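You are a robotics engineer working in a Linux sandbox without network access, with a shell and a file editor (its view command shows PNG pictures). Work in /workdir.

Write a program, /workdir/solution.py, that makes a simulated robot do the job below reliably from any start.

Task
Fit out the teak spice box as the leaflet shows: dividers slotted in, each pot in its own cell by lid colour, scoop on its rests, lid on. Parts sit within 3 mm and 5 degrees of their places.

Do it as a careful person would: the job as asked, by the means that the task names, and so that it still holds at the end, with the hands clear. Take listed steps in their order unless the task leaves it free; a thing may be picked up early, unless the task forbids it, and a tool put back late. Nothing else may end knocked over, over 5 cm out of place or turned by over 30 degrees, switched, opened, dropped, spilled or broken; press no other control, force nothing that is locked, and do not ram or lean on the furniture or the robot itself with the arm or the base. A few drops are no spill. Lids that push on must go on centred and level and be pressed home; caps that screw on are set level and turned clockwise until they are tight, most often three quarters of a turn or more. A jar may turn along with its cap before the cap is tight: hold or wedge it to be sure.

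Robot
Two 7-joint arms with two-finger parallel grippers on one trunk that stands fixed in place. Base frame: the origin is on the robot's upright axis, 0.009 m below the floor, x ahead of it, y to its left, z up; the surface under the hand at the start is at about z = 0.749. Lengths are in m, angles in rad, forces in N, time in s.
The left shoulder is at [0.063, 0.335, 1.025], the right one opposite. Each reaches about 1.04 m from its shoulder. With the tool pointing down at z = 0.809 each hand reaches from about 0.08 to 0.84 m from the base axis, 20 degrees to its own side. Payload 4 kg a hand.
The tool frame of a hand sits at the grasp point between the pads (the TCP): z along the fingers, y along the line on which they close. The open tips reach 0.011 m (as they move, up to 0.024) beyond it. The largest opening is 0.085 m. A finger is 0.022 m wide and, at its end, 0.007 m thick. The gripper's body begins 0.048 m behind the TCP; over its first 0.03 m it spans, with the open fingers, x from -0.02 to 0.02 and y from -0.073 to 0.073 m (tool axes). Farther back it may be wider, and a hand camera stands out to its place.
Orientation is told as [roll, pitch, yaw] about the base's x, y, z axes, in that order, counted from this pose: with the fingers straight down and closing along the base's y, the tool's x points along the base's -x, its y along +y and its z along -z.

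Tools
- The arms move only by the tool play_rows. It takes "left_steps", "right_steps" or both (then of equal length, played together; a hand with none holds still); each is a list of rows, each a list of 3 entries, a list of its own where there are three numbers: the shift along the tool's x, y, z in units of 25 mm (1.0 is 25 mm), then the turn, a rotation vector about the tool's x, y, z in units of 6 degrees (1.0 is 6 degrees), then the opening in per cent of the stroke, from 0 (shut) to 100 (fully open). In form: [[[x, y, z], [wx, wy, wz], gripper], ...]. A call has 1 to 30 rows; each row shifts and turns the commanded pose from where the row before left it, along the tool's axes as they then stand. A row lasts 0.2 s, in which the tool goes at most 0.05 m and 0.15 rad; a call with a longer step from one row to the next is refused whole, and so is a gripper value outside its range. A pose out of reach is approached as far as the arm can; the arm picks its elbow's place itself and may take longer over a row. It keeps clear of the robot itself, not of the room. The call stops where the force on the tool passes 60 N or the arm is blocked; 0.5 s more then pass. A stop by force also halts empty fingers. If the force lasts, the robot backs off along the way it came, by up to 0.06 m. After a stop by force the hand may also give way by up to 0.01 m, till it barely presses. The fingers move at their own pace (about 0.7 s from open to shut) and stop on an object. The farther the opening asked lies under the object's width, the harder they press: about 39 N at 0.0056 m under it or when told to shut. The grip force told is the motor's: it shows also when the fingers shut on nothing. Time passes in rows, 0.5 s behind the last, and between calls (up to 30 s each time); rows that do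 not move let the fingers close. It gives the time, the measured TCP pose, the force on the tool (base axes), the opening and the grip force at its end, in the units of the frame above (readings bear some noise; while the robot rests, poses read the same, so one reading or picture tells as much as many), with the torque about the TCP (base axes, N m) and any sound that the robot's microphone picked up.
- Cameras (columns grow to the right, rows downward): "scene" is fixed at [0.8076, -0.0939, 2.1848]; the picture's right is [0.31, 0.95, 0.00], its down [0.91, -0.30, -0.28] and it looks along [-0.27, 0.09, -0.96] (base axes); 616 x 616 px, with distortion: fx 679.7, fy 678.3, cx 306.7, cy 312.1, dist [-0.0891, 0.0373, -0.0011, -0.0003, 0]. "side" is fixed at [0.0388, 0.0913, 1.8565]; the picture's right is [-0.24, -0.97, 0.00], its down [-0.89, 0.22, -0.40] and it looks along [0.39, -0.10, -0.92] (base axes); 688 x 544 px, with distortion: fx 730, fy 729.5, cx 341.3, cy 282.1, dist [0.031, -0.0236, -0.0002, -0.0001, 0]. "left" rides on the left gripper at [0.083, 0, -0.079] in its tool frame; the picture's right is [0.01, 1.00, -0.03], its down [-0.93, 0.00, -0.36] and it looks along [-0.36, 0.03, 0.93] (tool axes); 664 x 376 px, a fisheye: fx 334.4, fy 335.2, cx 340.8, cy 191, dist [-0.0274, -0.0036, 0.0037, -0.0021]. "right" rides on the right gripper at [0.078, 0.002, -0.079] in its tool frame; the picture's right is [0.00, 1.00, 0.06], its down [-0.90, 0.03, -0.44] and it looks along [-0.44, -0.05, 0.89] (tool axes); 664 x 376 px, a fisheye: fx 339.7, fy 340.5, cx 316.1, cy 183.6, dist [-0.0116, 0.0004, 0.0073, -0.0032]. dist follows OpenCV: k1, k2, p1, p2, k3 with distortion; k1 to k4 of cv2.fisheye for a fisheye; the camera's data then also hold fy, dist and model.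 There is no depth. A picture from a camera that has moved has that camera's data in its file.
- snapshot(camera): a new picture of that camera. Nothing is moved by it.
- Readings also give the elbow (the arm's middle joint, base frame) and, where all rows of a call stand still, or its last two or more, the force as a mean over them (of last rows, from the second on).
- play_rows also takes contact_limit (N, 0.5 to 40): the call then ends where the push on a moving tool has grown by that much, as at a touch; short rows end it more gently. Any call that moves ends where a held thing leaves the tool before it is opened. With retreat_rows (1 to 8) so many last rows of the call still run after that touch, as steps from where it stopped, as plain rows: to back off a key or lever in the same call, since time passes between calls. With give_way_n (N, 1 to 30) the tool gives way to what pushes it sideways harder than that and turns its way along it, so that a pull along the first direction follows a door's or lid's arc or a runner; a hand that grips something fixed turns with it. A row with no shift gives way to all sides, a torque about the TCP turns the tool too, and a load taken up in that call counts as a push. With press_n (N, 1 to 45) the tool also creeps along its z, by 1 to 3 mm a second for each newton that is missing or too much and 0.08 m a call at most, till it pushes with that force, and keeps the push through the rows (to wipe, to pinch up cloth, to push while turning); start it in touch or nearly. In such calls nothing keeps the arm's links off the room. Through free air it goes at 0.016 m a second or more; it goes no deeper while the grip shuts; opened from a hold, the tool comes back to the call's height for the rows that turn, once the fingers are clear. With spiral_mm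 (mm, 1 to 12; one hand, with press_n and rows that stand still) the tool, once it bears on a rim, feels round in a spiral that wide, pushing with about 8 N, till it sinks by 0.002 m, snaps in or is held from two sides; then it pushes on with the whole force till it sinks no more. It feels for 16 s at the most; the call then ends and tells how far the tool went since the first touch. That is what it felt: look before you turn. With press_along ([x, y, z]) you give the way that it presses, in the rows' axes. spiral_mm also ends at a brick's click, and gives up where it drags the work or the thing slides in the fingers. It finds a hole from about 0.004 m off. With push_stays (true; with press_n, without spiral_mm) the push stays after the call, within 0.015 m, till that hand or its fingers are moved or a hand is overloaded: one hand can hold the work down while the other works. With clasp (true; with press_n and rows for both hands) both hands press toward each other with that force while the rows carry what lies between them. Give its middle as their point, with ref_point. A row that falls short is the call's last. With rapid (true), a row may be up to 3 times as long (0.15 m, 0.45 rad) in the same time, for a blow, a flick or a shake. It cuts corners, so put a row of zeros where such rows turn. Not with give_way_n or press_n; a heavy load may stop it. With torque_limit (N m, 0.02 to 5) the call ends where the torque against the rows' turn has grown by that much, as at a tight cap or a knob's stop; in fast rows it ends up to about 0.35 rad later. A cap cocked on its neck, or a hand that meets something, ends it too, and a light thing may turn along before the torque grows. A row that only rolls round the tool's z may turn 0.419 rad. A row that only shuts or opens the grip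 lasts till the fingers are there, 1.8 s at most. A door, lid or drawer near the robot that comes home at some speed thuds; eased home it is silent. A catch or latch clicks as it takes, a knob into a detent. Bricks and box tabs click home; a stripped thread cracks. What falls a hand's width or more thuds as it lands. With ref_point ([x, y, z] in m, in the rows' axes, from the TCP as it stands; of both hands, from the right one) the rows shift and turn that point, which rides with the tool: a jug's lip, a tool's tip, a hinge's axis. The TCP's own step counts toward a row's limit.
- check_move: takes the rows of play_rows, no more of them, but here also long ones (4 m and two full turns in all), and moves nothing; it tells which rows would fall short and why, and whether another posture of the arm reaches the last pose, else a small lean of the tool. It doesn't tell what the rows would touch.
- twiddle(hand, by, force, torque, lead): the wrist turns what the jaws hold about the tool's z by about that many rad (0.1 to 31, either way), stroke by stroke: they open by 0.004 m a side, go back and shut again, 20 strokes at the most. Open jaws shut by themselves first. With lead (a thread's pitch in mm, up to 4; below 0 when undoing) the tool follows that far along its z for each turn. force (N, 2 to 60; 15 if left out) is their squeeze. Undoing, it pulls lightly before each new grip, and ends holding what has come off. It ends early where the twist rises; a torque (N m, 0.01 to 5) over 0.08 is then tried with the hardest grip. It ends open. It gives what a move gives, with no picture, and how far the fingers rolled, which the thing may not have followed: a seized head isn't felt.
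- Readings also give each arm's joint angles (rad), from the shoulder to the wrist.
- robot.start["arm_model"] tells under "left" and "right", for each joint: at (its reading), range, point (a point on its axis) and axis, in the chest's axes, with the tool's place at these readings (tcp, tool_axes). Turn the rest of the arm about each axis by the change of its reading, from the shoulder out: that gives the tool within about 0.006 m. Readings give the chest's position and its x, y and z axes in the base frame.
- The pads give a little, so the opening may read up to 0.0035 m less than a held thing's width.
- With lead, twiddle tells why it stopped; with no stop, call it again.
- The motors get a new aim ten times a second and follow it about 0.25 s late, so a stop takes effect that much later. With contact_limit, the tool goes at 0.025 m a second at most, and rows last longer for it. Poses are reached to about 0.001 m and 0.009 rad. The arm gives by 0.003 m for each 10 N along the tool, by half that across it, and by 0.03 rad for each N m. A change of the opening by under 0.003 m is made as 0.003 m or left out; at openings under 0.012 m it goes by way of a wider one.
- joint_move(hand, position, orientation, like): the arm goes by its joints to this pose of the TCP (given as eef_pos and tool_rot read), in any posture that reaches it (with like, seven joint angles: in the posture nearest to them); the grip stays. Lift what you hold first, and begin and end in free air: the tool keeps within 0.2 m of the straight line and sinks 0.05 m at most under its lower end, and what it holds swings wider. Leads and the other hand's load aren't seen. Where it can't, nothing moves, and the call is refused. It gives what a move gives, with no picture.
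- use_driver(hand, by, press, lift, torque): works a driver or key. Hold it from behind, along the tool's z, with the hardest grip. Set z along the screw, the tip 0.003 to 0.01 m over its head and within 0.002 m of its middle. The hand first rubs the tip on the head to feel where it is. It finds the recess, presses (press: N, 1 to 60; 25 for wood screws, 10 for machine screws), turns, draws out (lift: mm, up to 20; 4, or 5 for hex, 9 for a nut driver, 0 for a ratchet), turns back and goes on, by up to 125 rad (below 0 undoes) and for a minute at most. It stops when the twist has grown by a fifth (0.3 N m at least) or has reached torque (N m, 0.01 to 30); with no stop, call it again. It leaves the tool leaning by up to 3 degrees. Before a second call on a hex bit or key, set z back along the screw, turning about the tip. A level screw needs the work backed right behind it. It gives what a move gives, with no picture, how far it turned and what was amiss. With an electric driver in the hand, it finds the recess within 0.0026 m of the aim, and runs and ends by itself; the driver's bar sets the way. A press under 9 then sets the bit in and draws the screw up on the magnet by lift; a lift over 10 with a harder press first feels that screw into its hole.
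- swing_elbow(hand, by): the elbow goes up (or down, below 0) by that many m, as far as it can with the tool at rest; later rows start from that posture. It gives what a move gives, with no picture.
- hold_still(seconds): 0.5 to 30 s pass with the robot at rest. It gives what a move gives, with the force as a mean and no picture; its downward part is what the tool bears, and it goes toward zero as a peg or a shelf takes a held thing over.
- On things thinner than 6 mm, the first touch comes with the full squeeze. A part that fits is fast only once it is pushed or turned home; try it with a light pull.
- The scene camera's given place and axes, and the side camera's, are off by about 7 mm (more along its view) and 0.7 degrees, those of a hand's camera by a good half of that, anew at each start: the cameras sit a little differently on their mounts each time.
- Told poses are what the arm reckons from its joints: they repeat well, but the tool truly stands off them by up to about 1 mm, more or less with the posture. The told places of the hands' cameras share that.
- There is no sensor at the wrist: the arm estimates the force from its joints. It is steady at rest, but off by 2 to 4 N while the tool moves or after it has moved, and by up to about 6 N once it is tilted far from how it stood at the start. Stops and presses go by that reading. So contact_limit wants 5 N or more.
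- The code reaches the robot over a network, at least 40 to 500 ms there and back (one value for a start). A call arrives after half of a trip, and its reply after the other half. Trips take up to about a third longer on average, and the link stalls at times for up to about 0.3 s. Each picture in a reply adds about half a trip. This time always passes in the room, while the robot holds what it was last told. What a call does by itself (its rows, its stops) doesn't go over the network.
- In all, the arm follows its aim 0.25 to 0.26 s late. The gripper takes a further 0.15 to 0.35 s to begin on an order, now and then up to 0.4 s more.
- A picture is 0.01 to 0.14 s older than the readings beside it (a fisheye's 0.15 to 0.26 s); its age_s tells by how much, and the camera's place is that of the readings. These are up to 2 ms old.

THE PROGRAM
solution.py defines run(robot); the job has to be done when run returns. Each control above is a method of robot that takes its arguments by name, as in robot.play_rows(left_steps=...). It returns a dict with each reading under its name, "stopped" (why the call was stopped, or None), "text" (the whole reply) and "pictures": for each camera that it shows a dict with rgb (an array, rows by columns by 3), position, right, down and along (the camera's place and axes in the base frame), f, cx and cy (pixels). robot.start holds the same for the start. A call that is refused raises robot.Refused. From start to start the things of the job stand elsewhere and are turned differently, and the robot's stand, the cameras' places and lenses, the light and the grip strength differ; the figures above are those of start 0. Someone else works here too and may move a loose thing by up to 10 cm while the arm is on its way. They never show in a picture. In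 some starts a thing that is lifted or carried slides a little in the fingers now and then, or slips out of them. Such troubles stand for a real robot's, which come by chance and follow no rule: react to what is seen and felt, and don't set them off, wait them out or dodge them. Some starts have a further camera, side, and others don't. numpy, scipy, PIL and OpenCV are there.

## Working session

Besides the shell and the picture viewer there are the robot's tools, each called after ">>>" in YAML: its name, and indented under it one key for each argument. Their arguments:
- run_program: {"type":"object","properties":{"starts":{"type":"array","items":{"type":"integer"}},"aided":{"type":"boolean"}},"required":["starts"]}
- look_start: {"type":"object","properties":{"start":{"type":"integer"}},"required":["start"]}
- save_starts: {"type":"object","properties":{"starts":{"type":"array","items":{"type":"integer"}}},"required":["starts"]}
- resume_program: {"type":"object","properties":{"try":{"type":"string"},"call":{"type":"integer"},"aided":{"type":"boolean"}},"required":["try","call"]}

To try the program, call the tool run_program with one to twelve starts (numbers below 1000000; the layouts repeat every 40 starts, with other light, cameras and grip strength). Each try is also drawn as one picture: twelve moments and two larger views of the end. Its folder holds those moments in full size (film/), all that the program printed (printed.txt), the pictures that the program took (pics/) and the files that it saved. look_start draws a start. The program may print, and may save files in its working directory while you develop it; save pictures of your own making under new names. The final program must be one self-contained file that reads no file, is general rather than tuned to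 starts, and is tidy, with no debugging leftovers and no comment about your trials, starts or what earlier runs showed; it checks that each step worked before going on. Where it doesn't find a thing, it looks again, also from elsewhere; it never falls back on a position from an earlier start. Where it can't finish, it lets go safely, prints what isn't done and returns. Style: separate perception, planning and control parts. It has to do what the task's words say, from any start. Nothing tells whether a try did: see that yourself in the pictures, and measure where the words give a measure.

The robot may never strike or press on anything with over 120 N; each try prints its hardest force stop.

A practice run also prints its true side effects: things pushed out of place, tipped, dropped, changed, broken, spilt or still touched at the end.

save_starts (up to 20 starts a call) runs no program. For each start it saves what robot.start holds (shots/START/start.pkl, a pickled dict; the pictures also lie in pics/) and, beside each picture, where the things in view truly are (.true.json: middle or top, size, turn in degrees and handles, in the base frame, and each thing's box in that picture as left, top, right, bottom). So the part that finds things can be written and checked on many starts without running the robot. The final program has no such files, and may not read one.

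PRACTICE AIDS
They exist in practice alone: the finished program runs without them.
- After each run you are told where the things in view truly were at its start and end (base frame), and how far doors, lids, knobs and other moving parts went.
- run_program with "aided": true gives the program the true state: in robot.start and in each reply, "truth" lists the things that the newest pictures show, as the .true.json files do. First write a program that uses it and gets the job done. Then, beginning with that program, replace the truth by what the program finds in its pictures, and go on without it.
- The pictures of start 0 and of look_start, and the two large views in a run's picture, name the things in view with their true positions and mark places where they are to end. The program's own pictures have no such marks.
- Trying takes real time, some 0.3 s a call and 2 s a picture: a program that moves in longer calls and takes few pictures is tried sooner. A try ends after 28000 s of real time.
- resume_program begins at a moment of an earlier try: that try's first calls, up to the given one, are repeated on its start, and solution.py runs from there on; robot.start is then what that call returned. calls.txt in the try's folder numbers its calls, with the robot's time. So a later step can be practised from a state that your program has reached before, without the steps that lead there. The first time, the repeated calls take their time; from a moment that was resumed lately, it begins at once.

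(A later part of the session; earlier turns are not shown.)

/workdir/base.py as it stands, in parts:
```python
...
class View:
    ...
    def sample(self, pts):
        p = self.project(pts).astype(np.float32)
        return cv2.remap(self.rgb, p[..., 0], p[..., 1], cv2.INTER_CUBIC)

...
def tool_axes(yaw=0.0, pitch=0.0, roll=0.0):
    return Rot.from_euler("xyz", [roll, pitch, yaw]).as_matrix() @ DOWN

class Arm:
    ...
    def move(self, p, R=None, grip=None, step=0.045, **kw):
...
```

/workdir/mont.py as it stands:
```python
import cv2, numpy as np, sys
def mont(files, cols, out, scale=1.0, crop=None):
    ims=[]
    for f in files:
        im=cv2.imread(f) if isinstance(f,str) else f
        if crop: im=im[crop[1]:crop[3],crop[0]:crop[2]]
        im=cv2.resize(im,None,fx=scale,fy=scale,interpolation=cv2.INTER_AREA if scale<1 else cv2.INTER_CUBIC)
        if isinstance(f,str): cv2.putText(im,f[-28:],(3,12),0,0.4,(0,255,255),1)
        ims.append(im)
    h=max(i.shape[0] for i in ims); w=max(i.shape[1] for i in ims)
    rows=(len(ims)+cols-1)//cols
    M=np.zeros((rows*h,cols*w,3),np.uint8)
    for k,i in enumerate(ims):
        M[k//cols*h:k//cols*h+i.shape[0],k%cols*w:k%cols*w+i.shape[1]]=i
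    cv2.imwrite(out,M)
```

View /workdir/v/a.png

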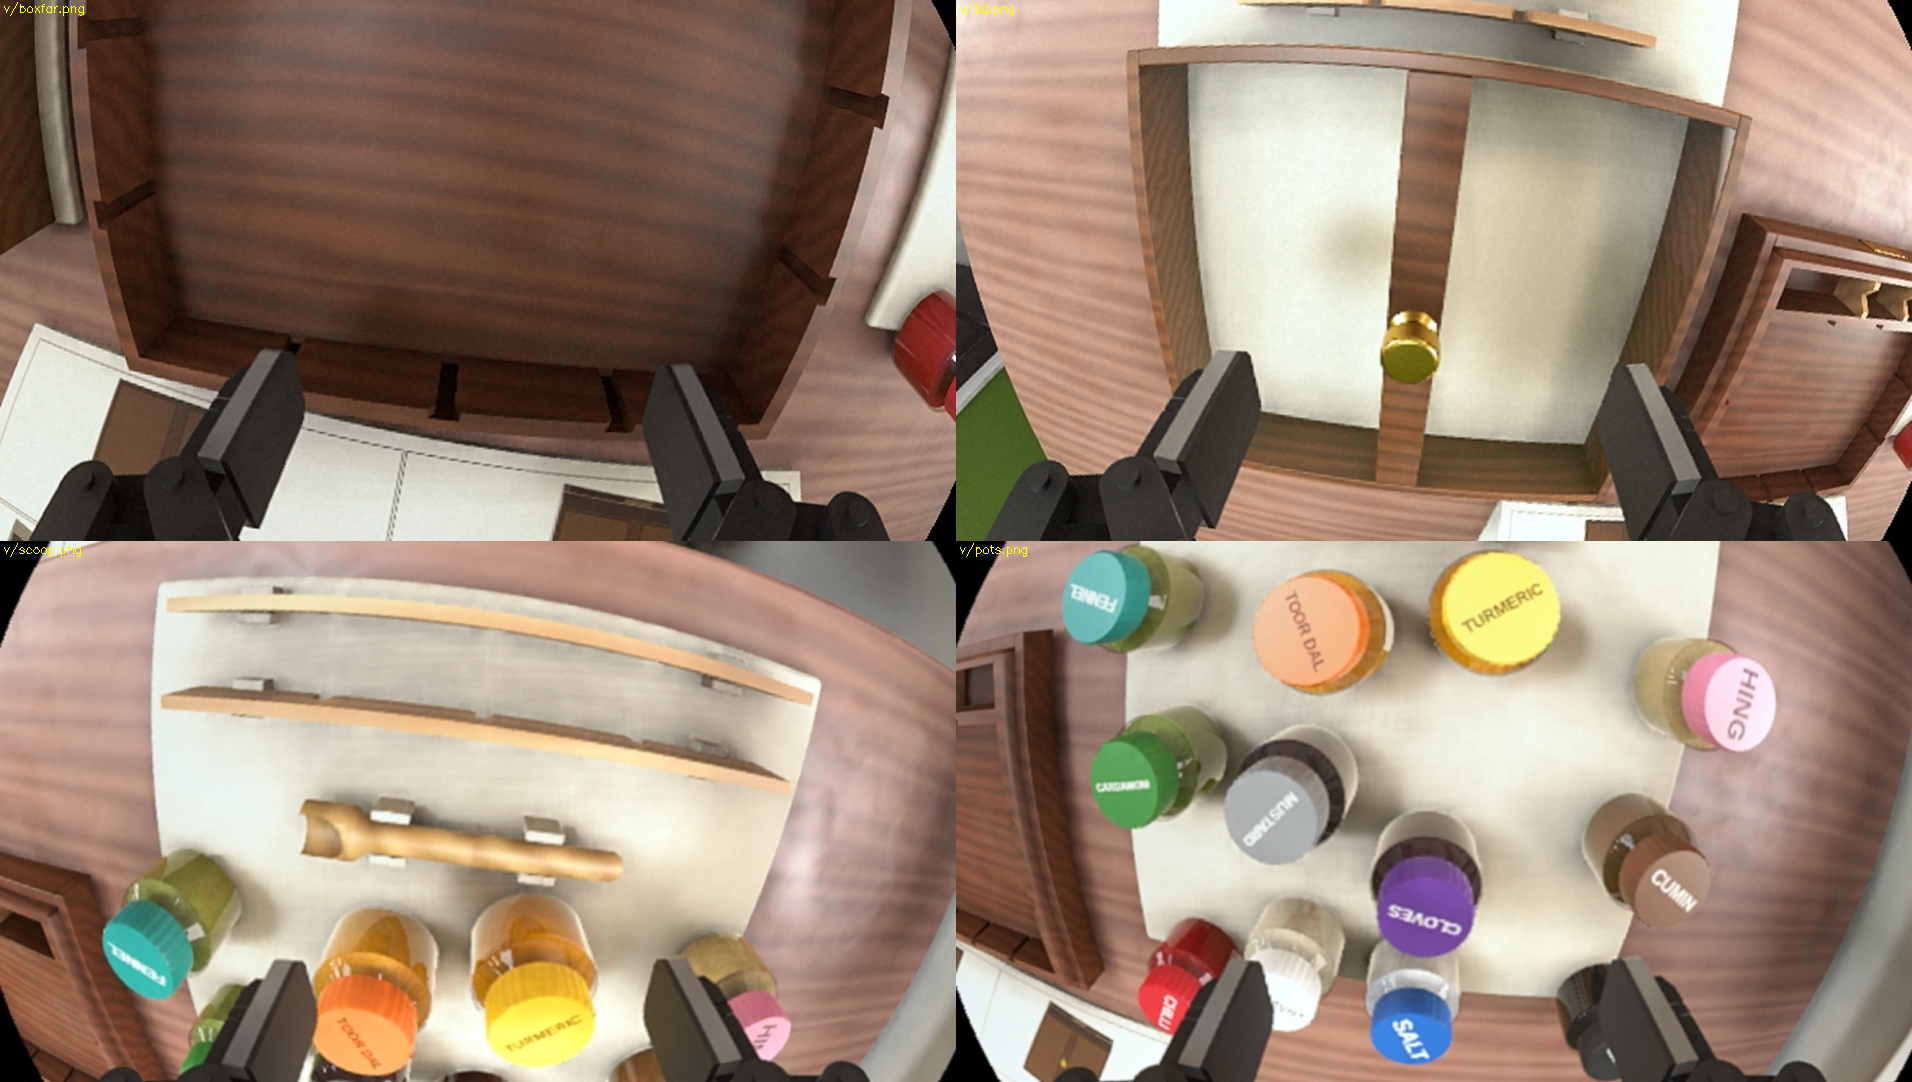

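```bash
cd /workdir; cat > dev.py <<'E'
import json,glob,pickle,math
import numpy as np, cv2
from mont import mont
def truth(s):
    th={}
    for f in sorted(glob.glob(f'/workdir/shots/{s}/pics/*.true.json')):
        for t in json.load(open(f))['things']:
            th[(t['name'],tuple(t['centre']))]=t
    return list(th.values())
def start(s): return pickle.load(open(f'/workdir/shots/{s}/start.pkl','rb'))
def tbox(s):
    return [t for t in truth(s) if 'box' in t['name']][0]
def loadpic(f):
    f=f.rsplit('.',1)[0]
    p=json.load(open(f+'.json')); p['rgb']=cv2.imread(f+'.png')[...,::-1].copy(); return p
E
python3 - <<'E'
from base import *; from dev import *
ims=[]
for s in range(24):
    st=start(s); b=tbox(s); a=math.radians(b['yaw']+90)*0.5
    ex=np.array([math.cos(a),math.sin(a),0]); ey=np.array([-ex[1],ex[0],0])
    o=np.array(b['centre'])+ex*0.16; o[2]=b['foot_top_z'][0]
    up=ex*math.cos(0.9)+np.array([0,0,math.sin(0.9)])
    n=np.cross(up,ey); 
    best=max(['scene','side'],key=lambda c:(lambda d:abs(d@n)/np.linalg.norm(d)**2*st['pictures'][c]['f'])(st['pictures'][c]['position']-o))
    v=View(st['pictures'][best])
    u,w=np.meshgrid(np.linspace(0.26,-0.26,480),np.linspace(0.34,0.02,290))
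    ims.append(v.sample(o+u[...,None]*ey+w[...,None]*up)[...,::-1])
mont(ims[:16],4,'v/a.png')
E
```

```text
(no output)
```

View /workdir/v/a.png

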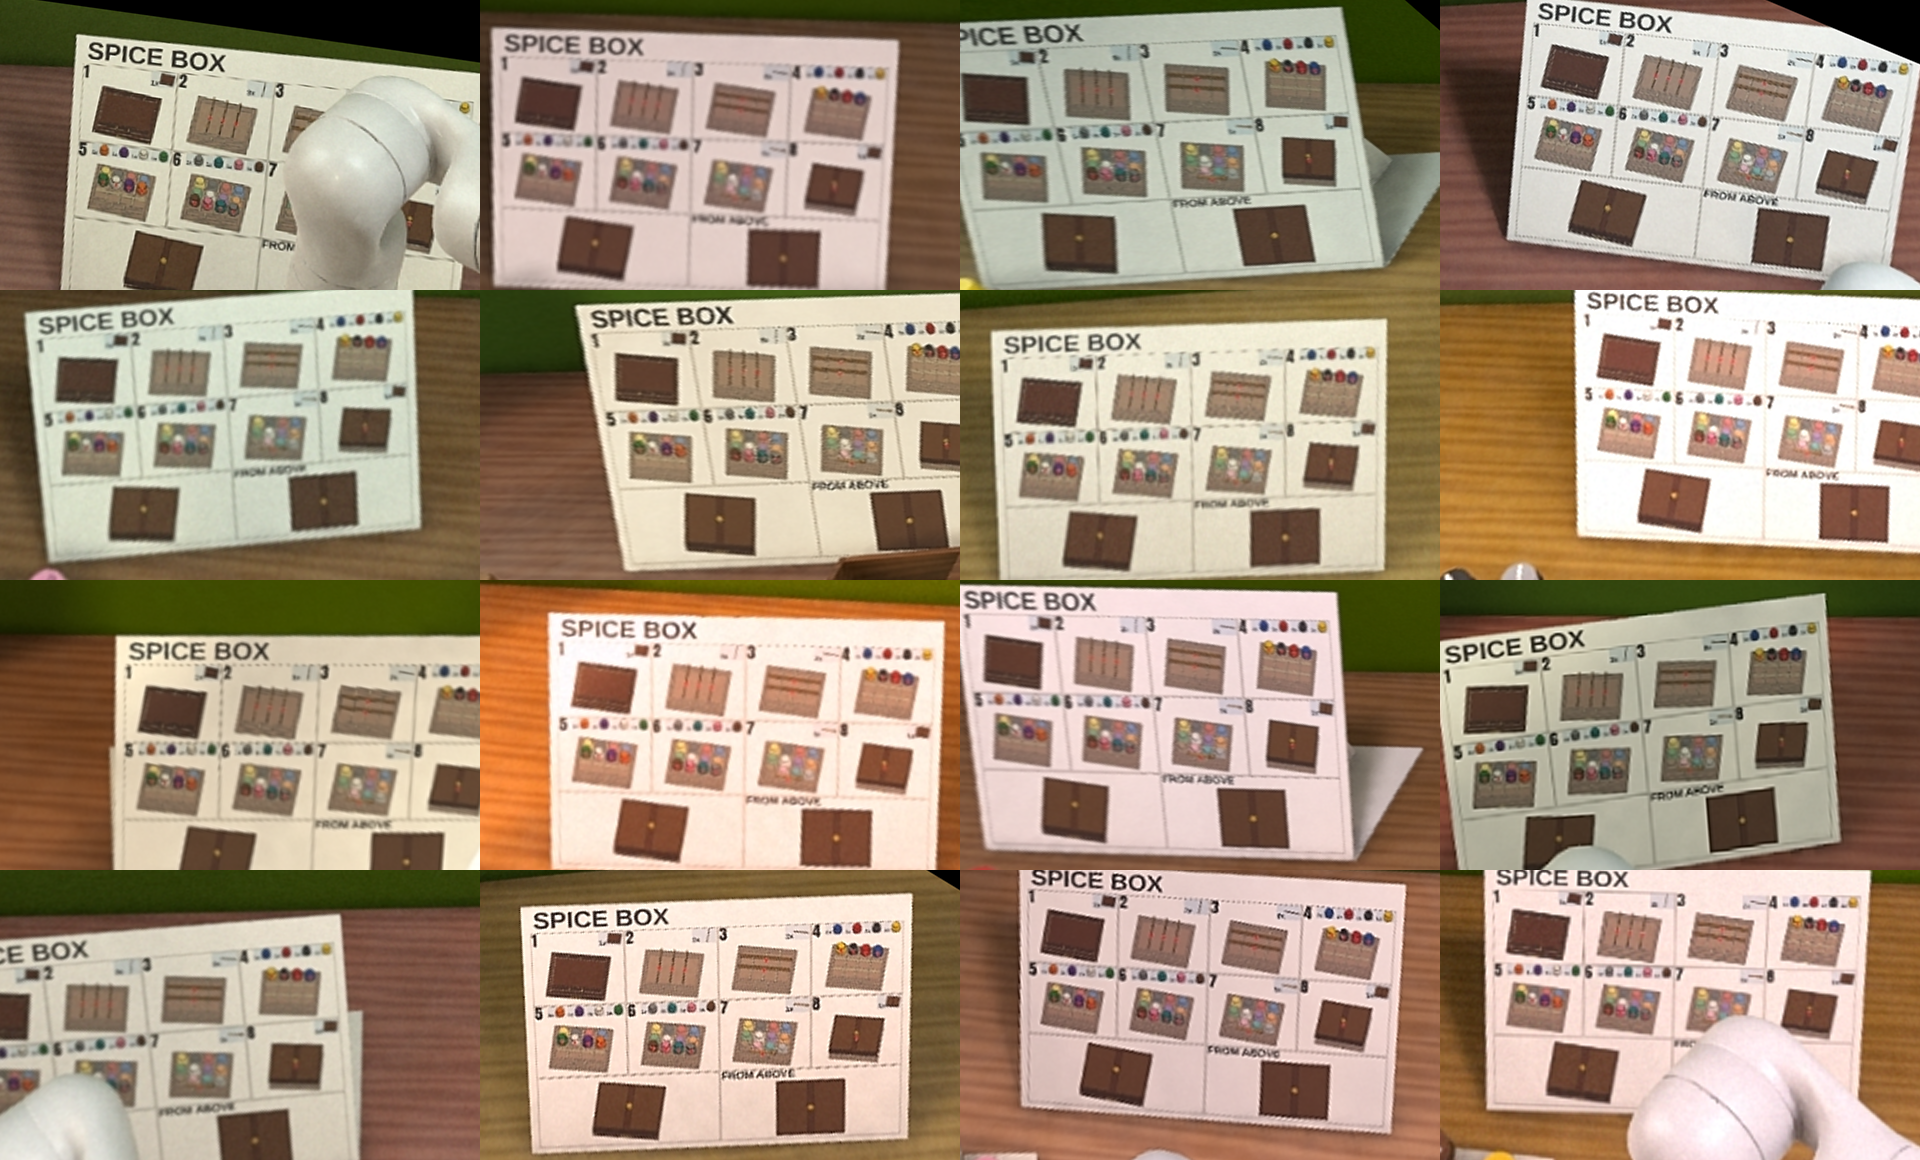

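```bash
cd /workdir; python3 - <<'E'
from base import *; from dev import *
np.set_printoptions(precision=2,suppress=True,linewidth=200)
SL=np.array([0.063,0.335]); SR=np.array([0.063,-0.335])
for s in range(40):
    st=start(s); b=tbox(s); T=truth(s); k=b['size'][0]/0.256; a=math.radians(b['yaw']+90)
    ex=np.array([math.cos(a),math.sin(a)]); ey=np.array([-ex[1],ex[0]]); c=np.array(b['centre'][:2])
    P=np.array([t['centre'][:2] for t in T if 'pot' in t['name']])
    D=np.linalg.norm(P[:,None]-P,axis=2)+np.eye(len(P))
    ld=c+ex*0.045*k
    loc=np.abs(np.c_[(P-c)@ex,(P-c)@ey])-np.array([0.1145,0.128])*k
    print(s,'potmax %.2f gap %.3f boxgap %.3f | cell %.2f long L %.2f (dx %.2f) R %.2f'%(np.linalg.norm(P-SL,axis=1).max(),D.min()-0.048*k,np.linalg.norm(np.maximum(loc,0),axis=1).min()-0.024*k,np.linalg.norm(c+ex*.073*k-ey*.084*k-SL),np.linalg.norm(ld-SL),(ld-SL)@ex,np.linalg.norm(ld-SR)),np.array(st['left_joint angles']),np.array(st['right_joint angles']),[t['tilt'] for t in T if t['tilt']])
E
```

```text
0 potmax 0.59 gap 0.014 boxgap 0.074 | cell 0.70 long L 0.63 (dx 0.54) R 0.59 [ 0.52  0.4   0.99  1.45 -0.33  1.47 -2.67] [ 0.33  0.46 -0.4   1.42  0.18  1.29  2.4 ] []
1 potmax 0.73 gap 0.018 boxgap 0.018 | cell 0.85 long L 0.78 (dx 0.67) R 0.71 [-0.11  0.27 -0.32  1.5   0.09  1.39  2.92] [ 0.18  0.35 -0.49  1.31  0.16  1.52  2.49] []
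2 potmax 0.55 gap 0.013 boxgap 0.006 | cell 0.64 long L 0.56 (dx 0.46) R 0.55 [-0.28  0.36  0.48  1.39 -0.17  1.44 -2.38] [ 0.8   0.38 -0.    1.47  0.    1.3   2.33] [15]
3 potmax 0.56 gap 0.013 boxgap 0.030 | cell 0.65 long L 0.58 (dx 0.47) R 0.54 [-0.04  0.56  0.72  1.38 -0.37  1.34 -2.38] [ 0.72  0.36 -0.07  1.57  0.03  1.21  2.35] []
4 potmax 0.74 gap 0.012 boxgap 0.039 | cell 0.80 long L 0.72 (dx 0.59) R 0.72 [ 0.16  0.17  0.54  1.56 -0.09  1.43 -2.76] [ 0.81  0.34  0.03  1.36 -0.01  1.45  2.36] []
5 potmax 0.71 gap 0.014 boxgap 0.021 | cell 0.78 long L 0.71 (dx 0.60) R 0.73 [ 0.54  0.42  1.01  1.43 -0.36  1.48 -2.69] [ 0.76  0.31 -0.01  1.36  0.    1.47  2.37] []
6 potmax 0.63 gap 0.013 boxgap 0.036 | cell 0.70 long L 0.64 (dx 0.58) R 0.66 [-0.12  0.5   0.66  1.38 -0.31  1.37 -2.35] [ 0.81  0.39 -0.    1.44  0.    1.32  2.33] [20]
7 potmax 0.61 gap 0.015 boxgap 0.018 | cell 0.70 long L 0.62 (dx 0.49) R 0.66 [ 0.28  0.24  0.64  1.59 -0.15  1.36 -2.77] [ 0.84  0.43  0.01  1.47 -0.    1.24  2.31] []
8 potmax 0.61 gap 0.016 boxgap 0.038 | cell 0.69 long L 0.63 (dx 0.59) R 0.60 [ 0.21  0.16  0.59  1.58 -0.09  1.43 -2.76] [ 0.62  0.29 -0.15  1.51  0.04  1.35  2.37] []
9 potmax 0.65 gap 0.011 boxgap 0.031 | cell 0.77 long L 0.69 (dx 0.52) R 0.66 [ 0.52  0.46  0.97  1.62 -0.39  1.27 -2.62] [ 0.77  0.31 -0.    1.39  0.    1.44  2.38] []
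10 potmax 0.70 gap 0.014 boxgap 0.022 | cell 0.78 long L 0.71 (dx 0.58) R 0.69 [ 0.54  0.42  1.01  1.36 -0.35  1.55 -2.71] [ 0.79  0.32  0.02  1.36 -0.01  1.47  2.37] []
11 potmax 0.62 gap 0.013 boxgap 0.028 | cell 0.74 long L 0.67 (dx 0.58) R 0.57 [ 0.62  0.37  0.85  1.49 -0.28  1.41 -2.9 ] [ 0.7   0.3  -0.08  1.44  0.02  1.4   2.36] []
12 potmax 0.67 gap 0.014 boxgap 0.056 | cell 0.78 long L 0.72 (dx 0.66) R 0.61 [-0.11  0.3  -0.39  1.44  0.11  1.42  2.87] [ 0.12  0.59 -0.56  1.25  0.3   1.38  2.49] []
13 potmax 0.57 gap 0.011 boxgap 0.032 | cell 0.64 long L 0.58 (dx 0.54) R 0.65 [-0.12  0.53  0.63  1.41 -0.32  1.3  -2.37] [ 0.91  0.51  0.02  1.4  -0.01  1.24  2.25] []
14 potmax 0.56 gap 0.014 boxgap 0.047 | cell 0.60 long L 0.52 (dx 0.39) R 0.62 [-0.04  0.34  0.63  1.36 -0.2   1.51 -2.48] [ 0.9   0.47  0.01  1.29 -0.01  1.37  2.24] [20]
15 potmax 0.58 gap 0.012 boxgap 0.049 | cell 0.64 long L 0.57 (dx 0.46) R 0.56 [ 0.23  0.36  0.6   1.61 -0.21  1.24 -2.73] [ 0.81  0.38 -0.02  1.42  0.01  1.34  2.32] []
16 potmax 0.70 gap 0.015 boxgap 0.042 | cell 0.82 long L 0.75 (dx 0.61) R 0.76 [ 0.5   0.38  1.02  1.62 -0.33  1.33 -2.57] [ 0.4   0.42 -0.29  1.31  0.12  1.44  2.46] [14]
17 potmax 0.66 gap 0.012 boxgap 0.048 | cell 0.79 long L 0.71 (dx 0.50) R 0.66 [ 0.34  0.4   0.63  1.54 -0.24  1.28 -2.82] [ 0.63  0.29 -0.14  1.51  0.04  1.34  2.37] []
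18 potmax 0.70 gap 0.014 boxgap 0.001 | cell 0.79 long L 0.71 (dx 0.60) R 0.69 [ 0.38  0.51  1.01  1.52 -0.44  1.35 -2.47] [ 0.51  0.41 -0.12  1.34  0.05  1.4   2.52] []
19 potmax 0.55 gap 0.013 boxgap 0.038 | cell 0.68 long L 0.61 (dx 0.47) R 0.55 [-0.2   0.38 -0.4   1.59  0.16  1.21  2.91] [ 0.43  0.4  -0.23  1.28  0.09  1.48  2.49] []
20 potmax 0.66 gap 0.011 boxgap 0.047 | cell 0.75 long L 0.69 (dx 0.62) R 0.65 [ 0.58  0.31  1.14  1.61 -0.29  1.41 -2.55] [ 0.18  0.39 -0.54  1.34  0.2   1.47  2.43] []
21 potmax 0.58 gap 0.012 boxgap 0.021 | cell 0.72 long L 0.63 (dx 0.42) R 0.49 [ 0.45  0.55  1.    1.33 -0.46  1.5  -2.63] [ 0.5   0.49 -0.2   1.39  0.1   1.27  2.43] []
22 potmax 0.58 gap 0.011 boxgap 0.026 | cell 0.67 long L 0.60 (dx 0.53) R 0.62 [ 0.35  0.43  0.98  1.36 -0.35  1.54 -2.55] [ 0.77  0.36 -0.03  1.51  0.01  1.27  2.34] []
23 potmax 0.63 gap 0.013 boxgap 0.055 | cell 0.73 long L 0.67 (dx 0.58) R 0.64 [ 0.44  0.56  0.93  1.37 -0.44  1.43 -2.66] [ 0.65  0.29 -0.13  1.5   0.04  1.34  2.36] []
24 potmax 0.66 gap 0.011 boxgap 0.048 | cell 0.73 long L 0.67 (dx 0.61) R 0.76 [-0.11  0.49  0.67  1.28 -0.3   1.47 -2.39] [ 0.83  0.42 -0.02  1.42  0.01  1.3   2.29] []
25 potmax 0.75 gap 0.015 boxgap 0.030 | cell 0.82 long L 0.74 (dx 0.66) R 0.78 [ 0.21  0.27  0.56  1.42 -0.14  1.49 -2.79] [ 0.62  0.27 -0.14  1.41  0.04  1.46  2.38] []
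26 potmax 0.77 gap 0.012 boxgap 0.038 | cell 0.87 long L 0.80 (dx 0.59) R 0.75 [ 0.5   0.41  0.93  1.5  -0.33  1.39 -2.7 ] [ 0.02  0.58 -0.65  1.32  0.35  1.36  2.48] []
27 potmax 0.66 gap 0.013 boxgap 0.047 | cell 0.74 long L 0.67 (dx 0.59) R 0.68 [-0.28  0.46  0.45  1.41 -0.2   1.32 -2.41] [0.81 0.37 0.   1.43 0.   1.34 2.33] []
28 potmax 0.58 gap 0.011 boxgap 0.026 | cell 0.67 long L 0.59 (dx 0.49) R 0.54 [ 0.55  0.35  1.05  1.54 -0.3   1.43 -2.62] [ 0.86  0.42  0.01  1.34 -0.01  1.39  2.29] []
29 potmax 0.74 gap 0.007 boxgap 0.064 | cell 0.86 long L 0.79 (dx 0.64) R 0.76 [ 0.53  0.43  0.96  1.46 -0.35  1.43 -2.71] [ 0.33  0.41 -0.36  1.36  0.14  1.4   2.45] []
30 potmax 0.51 gap 0.015 boxgap 0.037 | cell 0.65 long L 0.58 (dx 0.48) R 0.62 [-0.    0.59  0.82  1.2  -0.42  1.51 -2.38] [ 0.81  0.37 -0.01  1.42  0.    1.36  2.33] [14]
31 potmax 0.59 gap 0.013 boxgap 0.055 | cell 0.71 long L 0.65 (dx 0.57) R 0.65 [-0.11  0.59  0.59  1.31 -0.32  1.34 -2.44] [ 0.84  0.39  0.    1.27 -0.    1.48  2.31] []
32 potmax 0.70 gap 0.012 boxgap 0.048 | cell 0.82 long L 0.75 (dx 0.65) R 0.74 [-0.06  0.57  0.64  1.4  -0.34  1.28 -2.42] [ 0.83  0.36  0.02  1.33 -0.01  1.45  2.34] []
33 potmax 0.75 gap 0.013 boxgap 0.059 | cell 0.84 long L 0.76 (dx 0.60) R 0.72 [ 0.5   0.41  0.92  1.36 -0.32  1.53 -2.75] [ 0.41  0.46 -0.29  1.39  0.13  1.31  2.43] []
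34 potmax 0.56 gap 0.014 boxgap 0.028 | cell 0.69 long L 0.61 (dx 0.46) R 0.62 [ 0.24  0.46  0.93  1.48 -0.37  1.39 -2.44] [ 0.86  0.42  0.01  1.35 -0.01  1.37  2.29] []
35 potmax 0.61 gap 0.013 boxgap 0.031 | cell 0.71 long L 0.65 (dx 0.60) R 0.66 [ 0.2   0.36  0.58  1.52 -0.2   1.33 -2.73] [ 0.8   0.35  0.    1.31 -0.    1.48  2.34] []
36 potmax 0.72 gap 0.012 boxgap 0.060 | cell 0.79 long L 0.73 (dx 0.65) R 0.73 [ 0.02  0.59  0.82  1.38 -0.43  1.35 -2.34] [ 0.77  0.38 -0.03  1.57  0.01  1.19  2.34] []
37 potmax 0.55 gap 0.011 boxgap -0.001 | cell 0.63 long L 0.55 (dx 0.47) R 0.57 [-0.01  0.58  0.74  1.39 -0.39  1.32 -2.38] [ 0.86  0.39  0.04  1.24 -0.02  1.52  2.32] []
38 potmax 0.57 gap 0.018 boxgap 0.049 | cell 0.68 long L 0.60 (dx 0.42) R 0.62 [ 0.25  0.3   0.57  1.43 -0.16  1.45 -2.82] [ 0.83  0.39 -0.    1.37  0.    1.38  2.31] []
39 potmax 0.69 gap 0.014 boxgap 0.024 | cell 0.81 long L 0.73 (dx 0.59) R 0.61 [ 1.02  0.43  1.41  1.5  -0.42  1.57 -2.77] [ 0.09  0.38 -0.59  1.46  0.21  1.37  2.44] []
```

>>> save_starts:
  starts: [40,66,1026,500003]

```text
shots/40: start.pkl, pics/000_scene.true.json, pics/000_right.true.json, pics/000_left.true.json, pics/000_side.true.json
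shots/66: start.pkl, pics/000_scene.true.json, pics/000_right.true.json, pics/000_left.true.json, pics/000_side.true.json
shots/1026: start.pkl, pics/000_scene.true.json, pics/000_right.true.json, pics/000_left.true.json, pics/000_side.true.json
shots/500003: start.pkl, pics/000_scene.true.json, pics/000_right.true.json, pics/000_left.true.json, pics/000_side.true.json
```

```bash
cd /workdir; python3 - <<'E'
from base import *; from dev import *
for s in [0,40,26,66,1026,3,500003]:
    st=start(s); b=tbox(s); b.pop('box'); print(s,b,list(st['pictures']),[p['rgb'].shape[:2] for p in st['pictures'].values()])
for s in [2,6,14,16,30]:
    print(s,[t for t in truth(s) if t['tilt']])
for s in range(0,40,4):
    st=start(s)
    for side in ['left','right']:
        p=st['pictures'][side]; v=View(p); r=st[side+'_tool_rot']; R=tool_axes(r[2],r[1],r[0])
        print(s,side,(R.T@(v.pos-st[side+'_eef_pos'])).round(4),(R.T@v.axes[:,2]).round(2),p['f'],p['model'],p['rgb'].shape)
ims=[]
for s in [2,6,14,16,30,18,37,29]:
    st=start(s); b=tbox(s); o=np.array(b['centre'])+[0,0.0,0.01]
    best=max(['scene','side'],key=lambda c:(lambda d:abs(d[2])/np.linalg.norm(d)**2*st['pictures'][c]['f'])(st['pictures'][c]['position']-o))
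    v=View(st['pictures'][best])
    y,x=np.meshgrid(np.linspace(0.52,-0.52,940),np.linspace(0.2,-0.29,443))
    ims.append(v.sample(o+np.stack([x,y,0*x],-1))[...,::-1])
mont(ims,2,'v/a.png')
E
```

```text
0 {'name': 'teak spice box', 'centre': [0.531, -0.031, 0.769], 'size': [0.256, 0.229, 0.041], 'yaw': -95.0, 'tilt': 0, 'foot_top_z': [0.749, 0.789]} ['scene', 'right', 'left', 'side'] [(616, 616), (376, 664), (376, 664), (544, 688)]
40 {'name': 'teak spice box', 'centre': [0.531, -0.031, 0.769], 'size': [0.256, 0.229, 0.041], 'yaw': -95.0, 'tilt': 0, 'foot_top_z': [0.749, 0.789]} ['scene', 'right', 'left', 'side'] [(616, 616), (376, 664), (376, 664), (544, 688)]
26 {'name': 'teak spice box', 'centre': [0.718, -0.062, 0.755], 'size': [0.244, 0.218, 0.039], 'yaw': -77.0, 'tilt': 0, 'foot_top_z': [0.736, 0.775]} ['scene', 'right', 'left', 'side'] [(616, 616), (376, 664), (376, 664), (544, 688)]
66 {'name': 'teak spice box', 'centre': [0.718, -0.063, 0.755], 'size': [0.244, 0.218, 0.039], 'yaw': -77.0, 'tilt': 0, 'foot_top_z': [0.736, 0.775]} ['scene', 'right', 'left', 'side'] [(616, 616), (376, 664), (376, 664), (544, 688)]
1026 {'name': 'teak spice box', 'centre': [0.718, -0.063, 0.755], 'size': [0.244, 0.218, 0.039], 'yaw': -77.0, 'tilt': 0, 'foot_top_z': [0.736, 0.775]} ['scene', 'right', 'left', 'side'] [(616, 616), (376, 664), (376, 664), (544, 688)]
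3 {'name': 'teak spice box', 'centre': [0.469, -0.025, 0.761], 'size': [0.253, 0.226, 0.04], 'yaw': -94.0, 'tilt': 0, 'foot_top_z': [0.741, 0.781]} ['scene', 'right', 'left', 'side'] [(616, 616), (376, 664), (376, 664), (544, 688)]
500003 {'name': 'teak spice box', 'centre': [0.469, -0.025, 0.761], 'size': [0.253, 0.226, 0.04], 'yaw': -94.0, 'tilt': 0, 'foot_top_z': [0.741, 0.781]} ['scene', 'right', 'left', 'side'] [(616, 616), (376, 664), (376, 664), (544, 688)]
2 [{'name': 'hing pot', 'centre': [0.427, 0.479, 0.782], 'size': [0.052, 0.052, 0.063], 'yaw': 32.0, 'tilt': 15, 'foot_top_z': [0.742, 0.822], 'box': [266, 103, 291, 136]}]
6 [{'name': 'pepper pot', 'centre': [0.675, 0.472, 0.773], 'size': [0.045, 0.045, 0.055], 'yaw': 29.0, 'tilt': 20, 'foot_top_z': [0.737, 0.81], 'box': [500, 184, 524, 212]}]
14 [{'name': 'pepper pot', 'centre': [0.569, 0.572, 0.784], 'size': [0.048, 0.048, 0.058], 'yaw': 17.0, 'tilt': 20, 'foot_top_z': [0.747, 0.82], 'box': [508, 171, 534, 200]}]
16 [{'name': 'urad dal pot', 'centre': [0.666, 0.462, 0.77], 'size': [0.048, 0.048, 0.058], 'yaw': -36.0, 'tilt': 14, 'foot_top_z': [0.734, 0.806], 'box': [321, 142, 342, 170]}]
30 [{'name': 'urad dal pot', 'centre': [0.498, 0.491, 0.777], 'size': [0.048, 0.048, 0.058], 'yaw': -75.0, 'tilt': 14, 'foot_top_z': [0.742, 0.811], 'box': [266, 128, 286, 155]}]
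0 left [ 0.0826 -0.0009 -0.0796] [-0.36  0.03  0.93] 334.4 fisheye (376, 664, 3)
0 right [ 0.0784  0.0028 -0.0801] [-0.44 -0.05  0.89] 339.7 fisheye (376, 664, 3)
4 left [ 0.0813 -0.0033 -0.0824] [-0.49  0.05  0.87] 361.7 fisheye (376, 664, 3)
4 right [ 0.0855  0.0032 -0.0848] [-0.43 -0.02  0.9 ] 331.2 fisheye (376, 664, 3)
8 left [ 0.0836  0.0047 -0.0802] [-0.44  0.    0.9 ] 336.8 fisheye (376, 664, 3)
8 right [ 0.0736 -0.0003 -0.0787] [-0.44 -0.01  0.9 ] 353.4 fisheye (376, 664, 3)
12 left [ 0.079   0.0011 -0.0834] [-0.47 -0.04  0.88] 341.3 fisheye (376, 664, 3)
12 right [ 0.0833 -0.0032 -0.0835] [-0.51 -0.04  0.86] 361.2 fisheye (376, 664, 3)
16 left [ 0.075   0.0017 -0.081 ] [-0.49 -0.05  0.87] 341.7 fisheye (376, 664, 3)
16 right [ 0.0778  0.0021 -0.0789] [-0.5   0.01  0.87] 341.7 fisheye (376, 664, 3)
20 left [ 0.0794  0.0037 -0.0829] [-0.45 -0.02  0.89] 344.7 fisheye (376, 664, 3)
20 right [ 0.0808 -0.0034 -0.0809] [-0.46 -0.06  0.89] 338.1 fisheye (376, 664, 3)
24 left [ 0.0815 -0.0047 -0.0801] [-0.39 -0.05  0.92] 326.5 fisheye (376, 664, 3)
24 right [ 0.083  -0.0018 -0.0793] [-0.4   0.02  0.92] 325.9 fisheye (376, 664, 3)
28 left [ 0.0803 -0.0024 -0.0826] [-0.36 -0.04  0.93] 362.4 fisheye (376, 664, 3)
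28 right [ 0.076   0.0063 -0.0839] [-0.4  -0.07  0.92] 339.3 fisheye (376, 664, 3)
32 left [ 0.0848 -0.0003 -0.0835] [-0.38  0.02  0.92] 329.6 fisheye (376, 664, 3)
32 right [ 0.0849 -0.0002 -0.0817] [-0.36 -0.05  0.93] 328.5 fisheye (376, 664, 3)
36 left [ 0.0812  0.0033 -0.0805] [-0.38 -0.05  0.92] 329.4 fisheye (376, 664, 3)
36 right [ 0.0832 -0.0023 -0.085 ] [-0.46  0.05  0.89] 362.1 fisheye (376, 664, 3)
```

View /workdir/v/a.png

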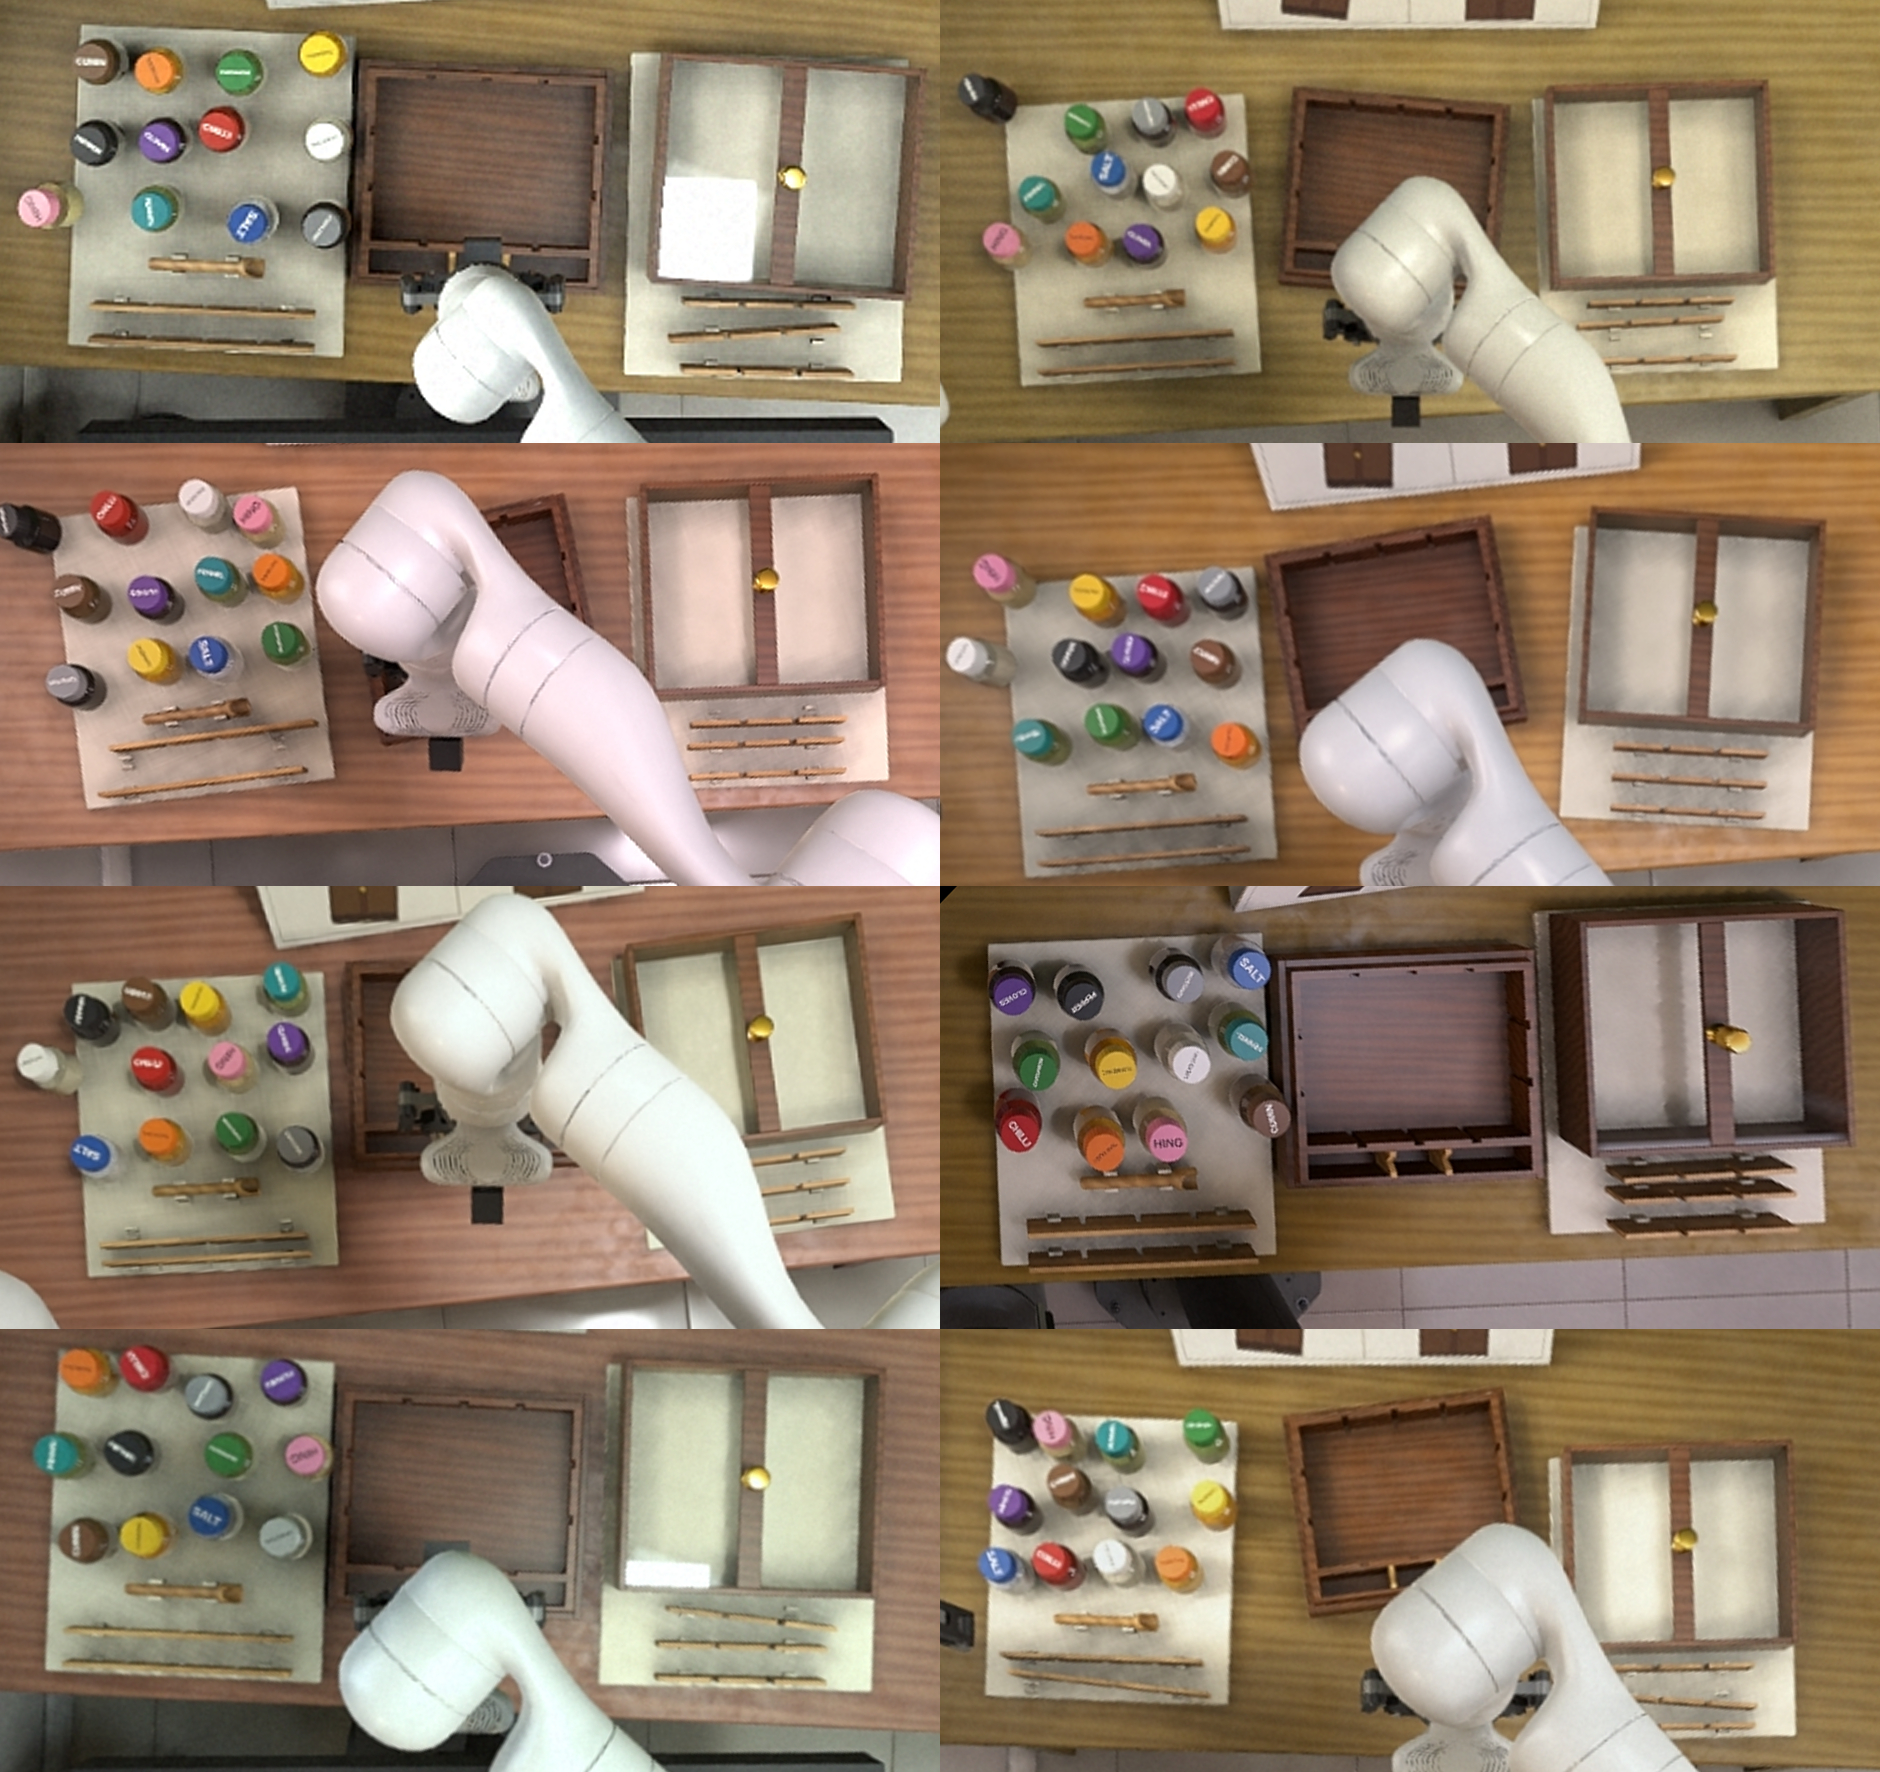

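```bash
cd /workdir; cat > ex2.py <<'E'

def look_pose(target, dist, yaw, pitch):
    """camera looks at target; pitch about the tool's y"""
    R = tool_axes(math.radians(yaw), math.radians(pitch))
    eye = np.array(target) - R @ np.array([-0.5, 0, 0.866]) * dist
    return eye - R @ np.array([0.08, 0, -0.079]), R

def run(robot):
    L, Rr = Arm(robot, "left"), Arm(robot, "right")
    log = []
    def shot(arm, tag):
        s = robot.hold_still(seconds=0.5)
        r = robot.snapshot(camera=arm.side)
        log.append((tag, arm.side, s, r["pictures"][arm.side]))
        print(tag, np.round((np.array(s[arm.side + "_eef_pos"]) - arm.p) * 1000, 1), np.round((np.array(arm.last[arm.side + "_eef_pos"]) - arm.p) * 1000, 1), s[arm.side + "_joint angles"], s[arm.side + "_force"])
    B = np.array([0.531, -0.031, 0.775])
    Rr.move(*look_pose(B, 0.3, -30, 0))
    for off, dist, yaw, pitch in [((0, 0), .26, -30, 0), ((0, 0), .26, -10, 25), ((-.09, 0), .16, -5, -20), ((-.09, 0.07), .16, -5, 0), ((-.09, -0.07), .16, -30, 0),
                                  ((0, 0), .27, -95, 0), ((-0.07, 0), .16, -95, -15), ((0.05, -0.07), .16, -95, 10), ((0.05, 0.07), .18, -95, 25), ((0, 0), .27, -140, 10),
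                                  ((0, 0), .27, -185, 10), ((-0.07, 0), .16, -185, -10), ((0.05, 0), .17, -185, 20), ((0, 0), .27, -230, 0), ((0, 0), .27, -275, 0), ((-0.08, 0), .17, -275, -15), ((0, 0), .3, -200, 0)]:
        Rr.move(*look_pose(B + [*off, 0], dist, yaw, pitch)); shot(Rr, "box")
    for t, dist, yaw, pitch in [([0.45, -0.33, 0.81], .28, -185, 0), ([0.45, -0.33, 0.81], .28, -95, 10), ([0.45, -0.33, 0.82], .17, -95, -30), ([0.45, -0.22, 0.79], .2, -95, -20), ([0.35, -0.32, 0.79], .22, -40, -10),
                                ([0.285, -0.315, 0.775], .19, -95, 10), ([0.285, -0.315, 0.775], .16, -20, -20)]:
        Rr.move(*look_pose(t, dist, yaw, pitch)); shot(Rr, "lid")
    Rr.move([0.4, -0.35, 1.0], tool_axes(-1.5))
    for t, dist, yaw, pitch in [([0.53, 0.31, 0.8], .28, -30, 0), ([0.53, 0.31, 0.8], .28, -95, 10), ([0.47, 0.43, 0.79], .17, -95, -30), ([0.39, 0.31, 0.775], .19, -98, 0), ([0.34, 0.32, 0.775], .24, -98, 20),
                                ([0.36, 0.32, 0.775], .19, -188, 10), ([0.36, 0.32, 0.775], .24, -98, 0), ([0.36, 0.32, 0.775], .18, -20, -20)]:
        L.move(*look_pose(t, dist, yaw, pitch)); shot(L, "pots")
    L.move([0.4, 0.3, 1.0], tool_axes(-1.0))
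    L.move([0.4, 0.15, 1.0], tool_axes(-math.pi / 2))
    Rr.move([0.4, -0.2, 1.0], tool_axes(-3.2))
    Rr.move(*look_pose([0.4, 0.15, 1.04], 0.24, -270, -55))
    for g in (100, 55, 15):
        L.move(L.p, grip=g); shot(Rr, "hand"); shot(L, "fingers")
    pickle.dump(log, open("log.pkl", "wb"))
E
cat base.py ex2.py > solution.py
```

```text
(no output)
```

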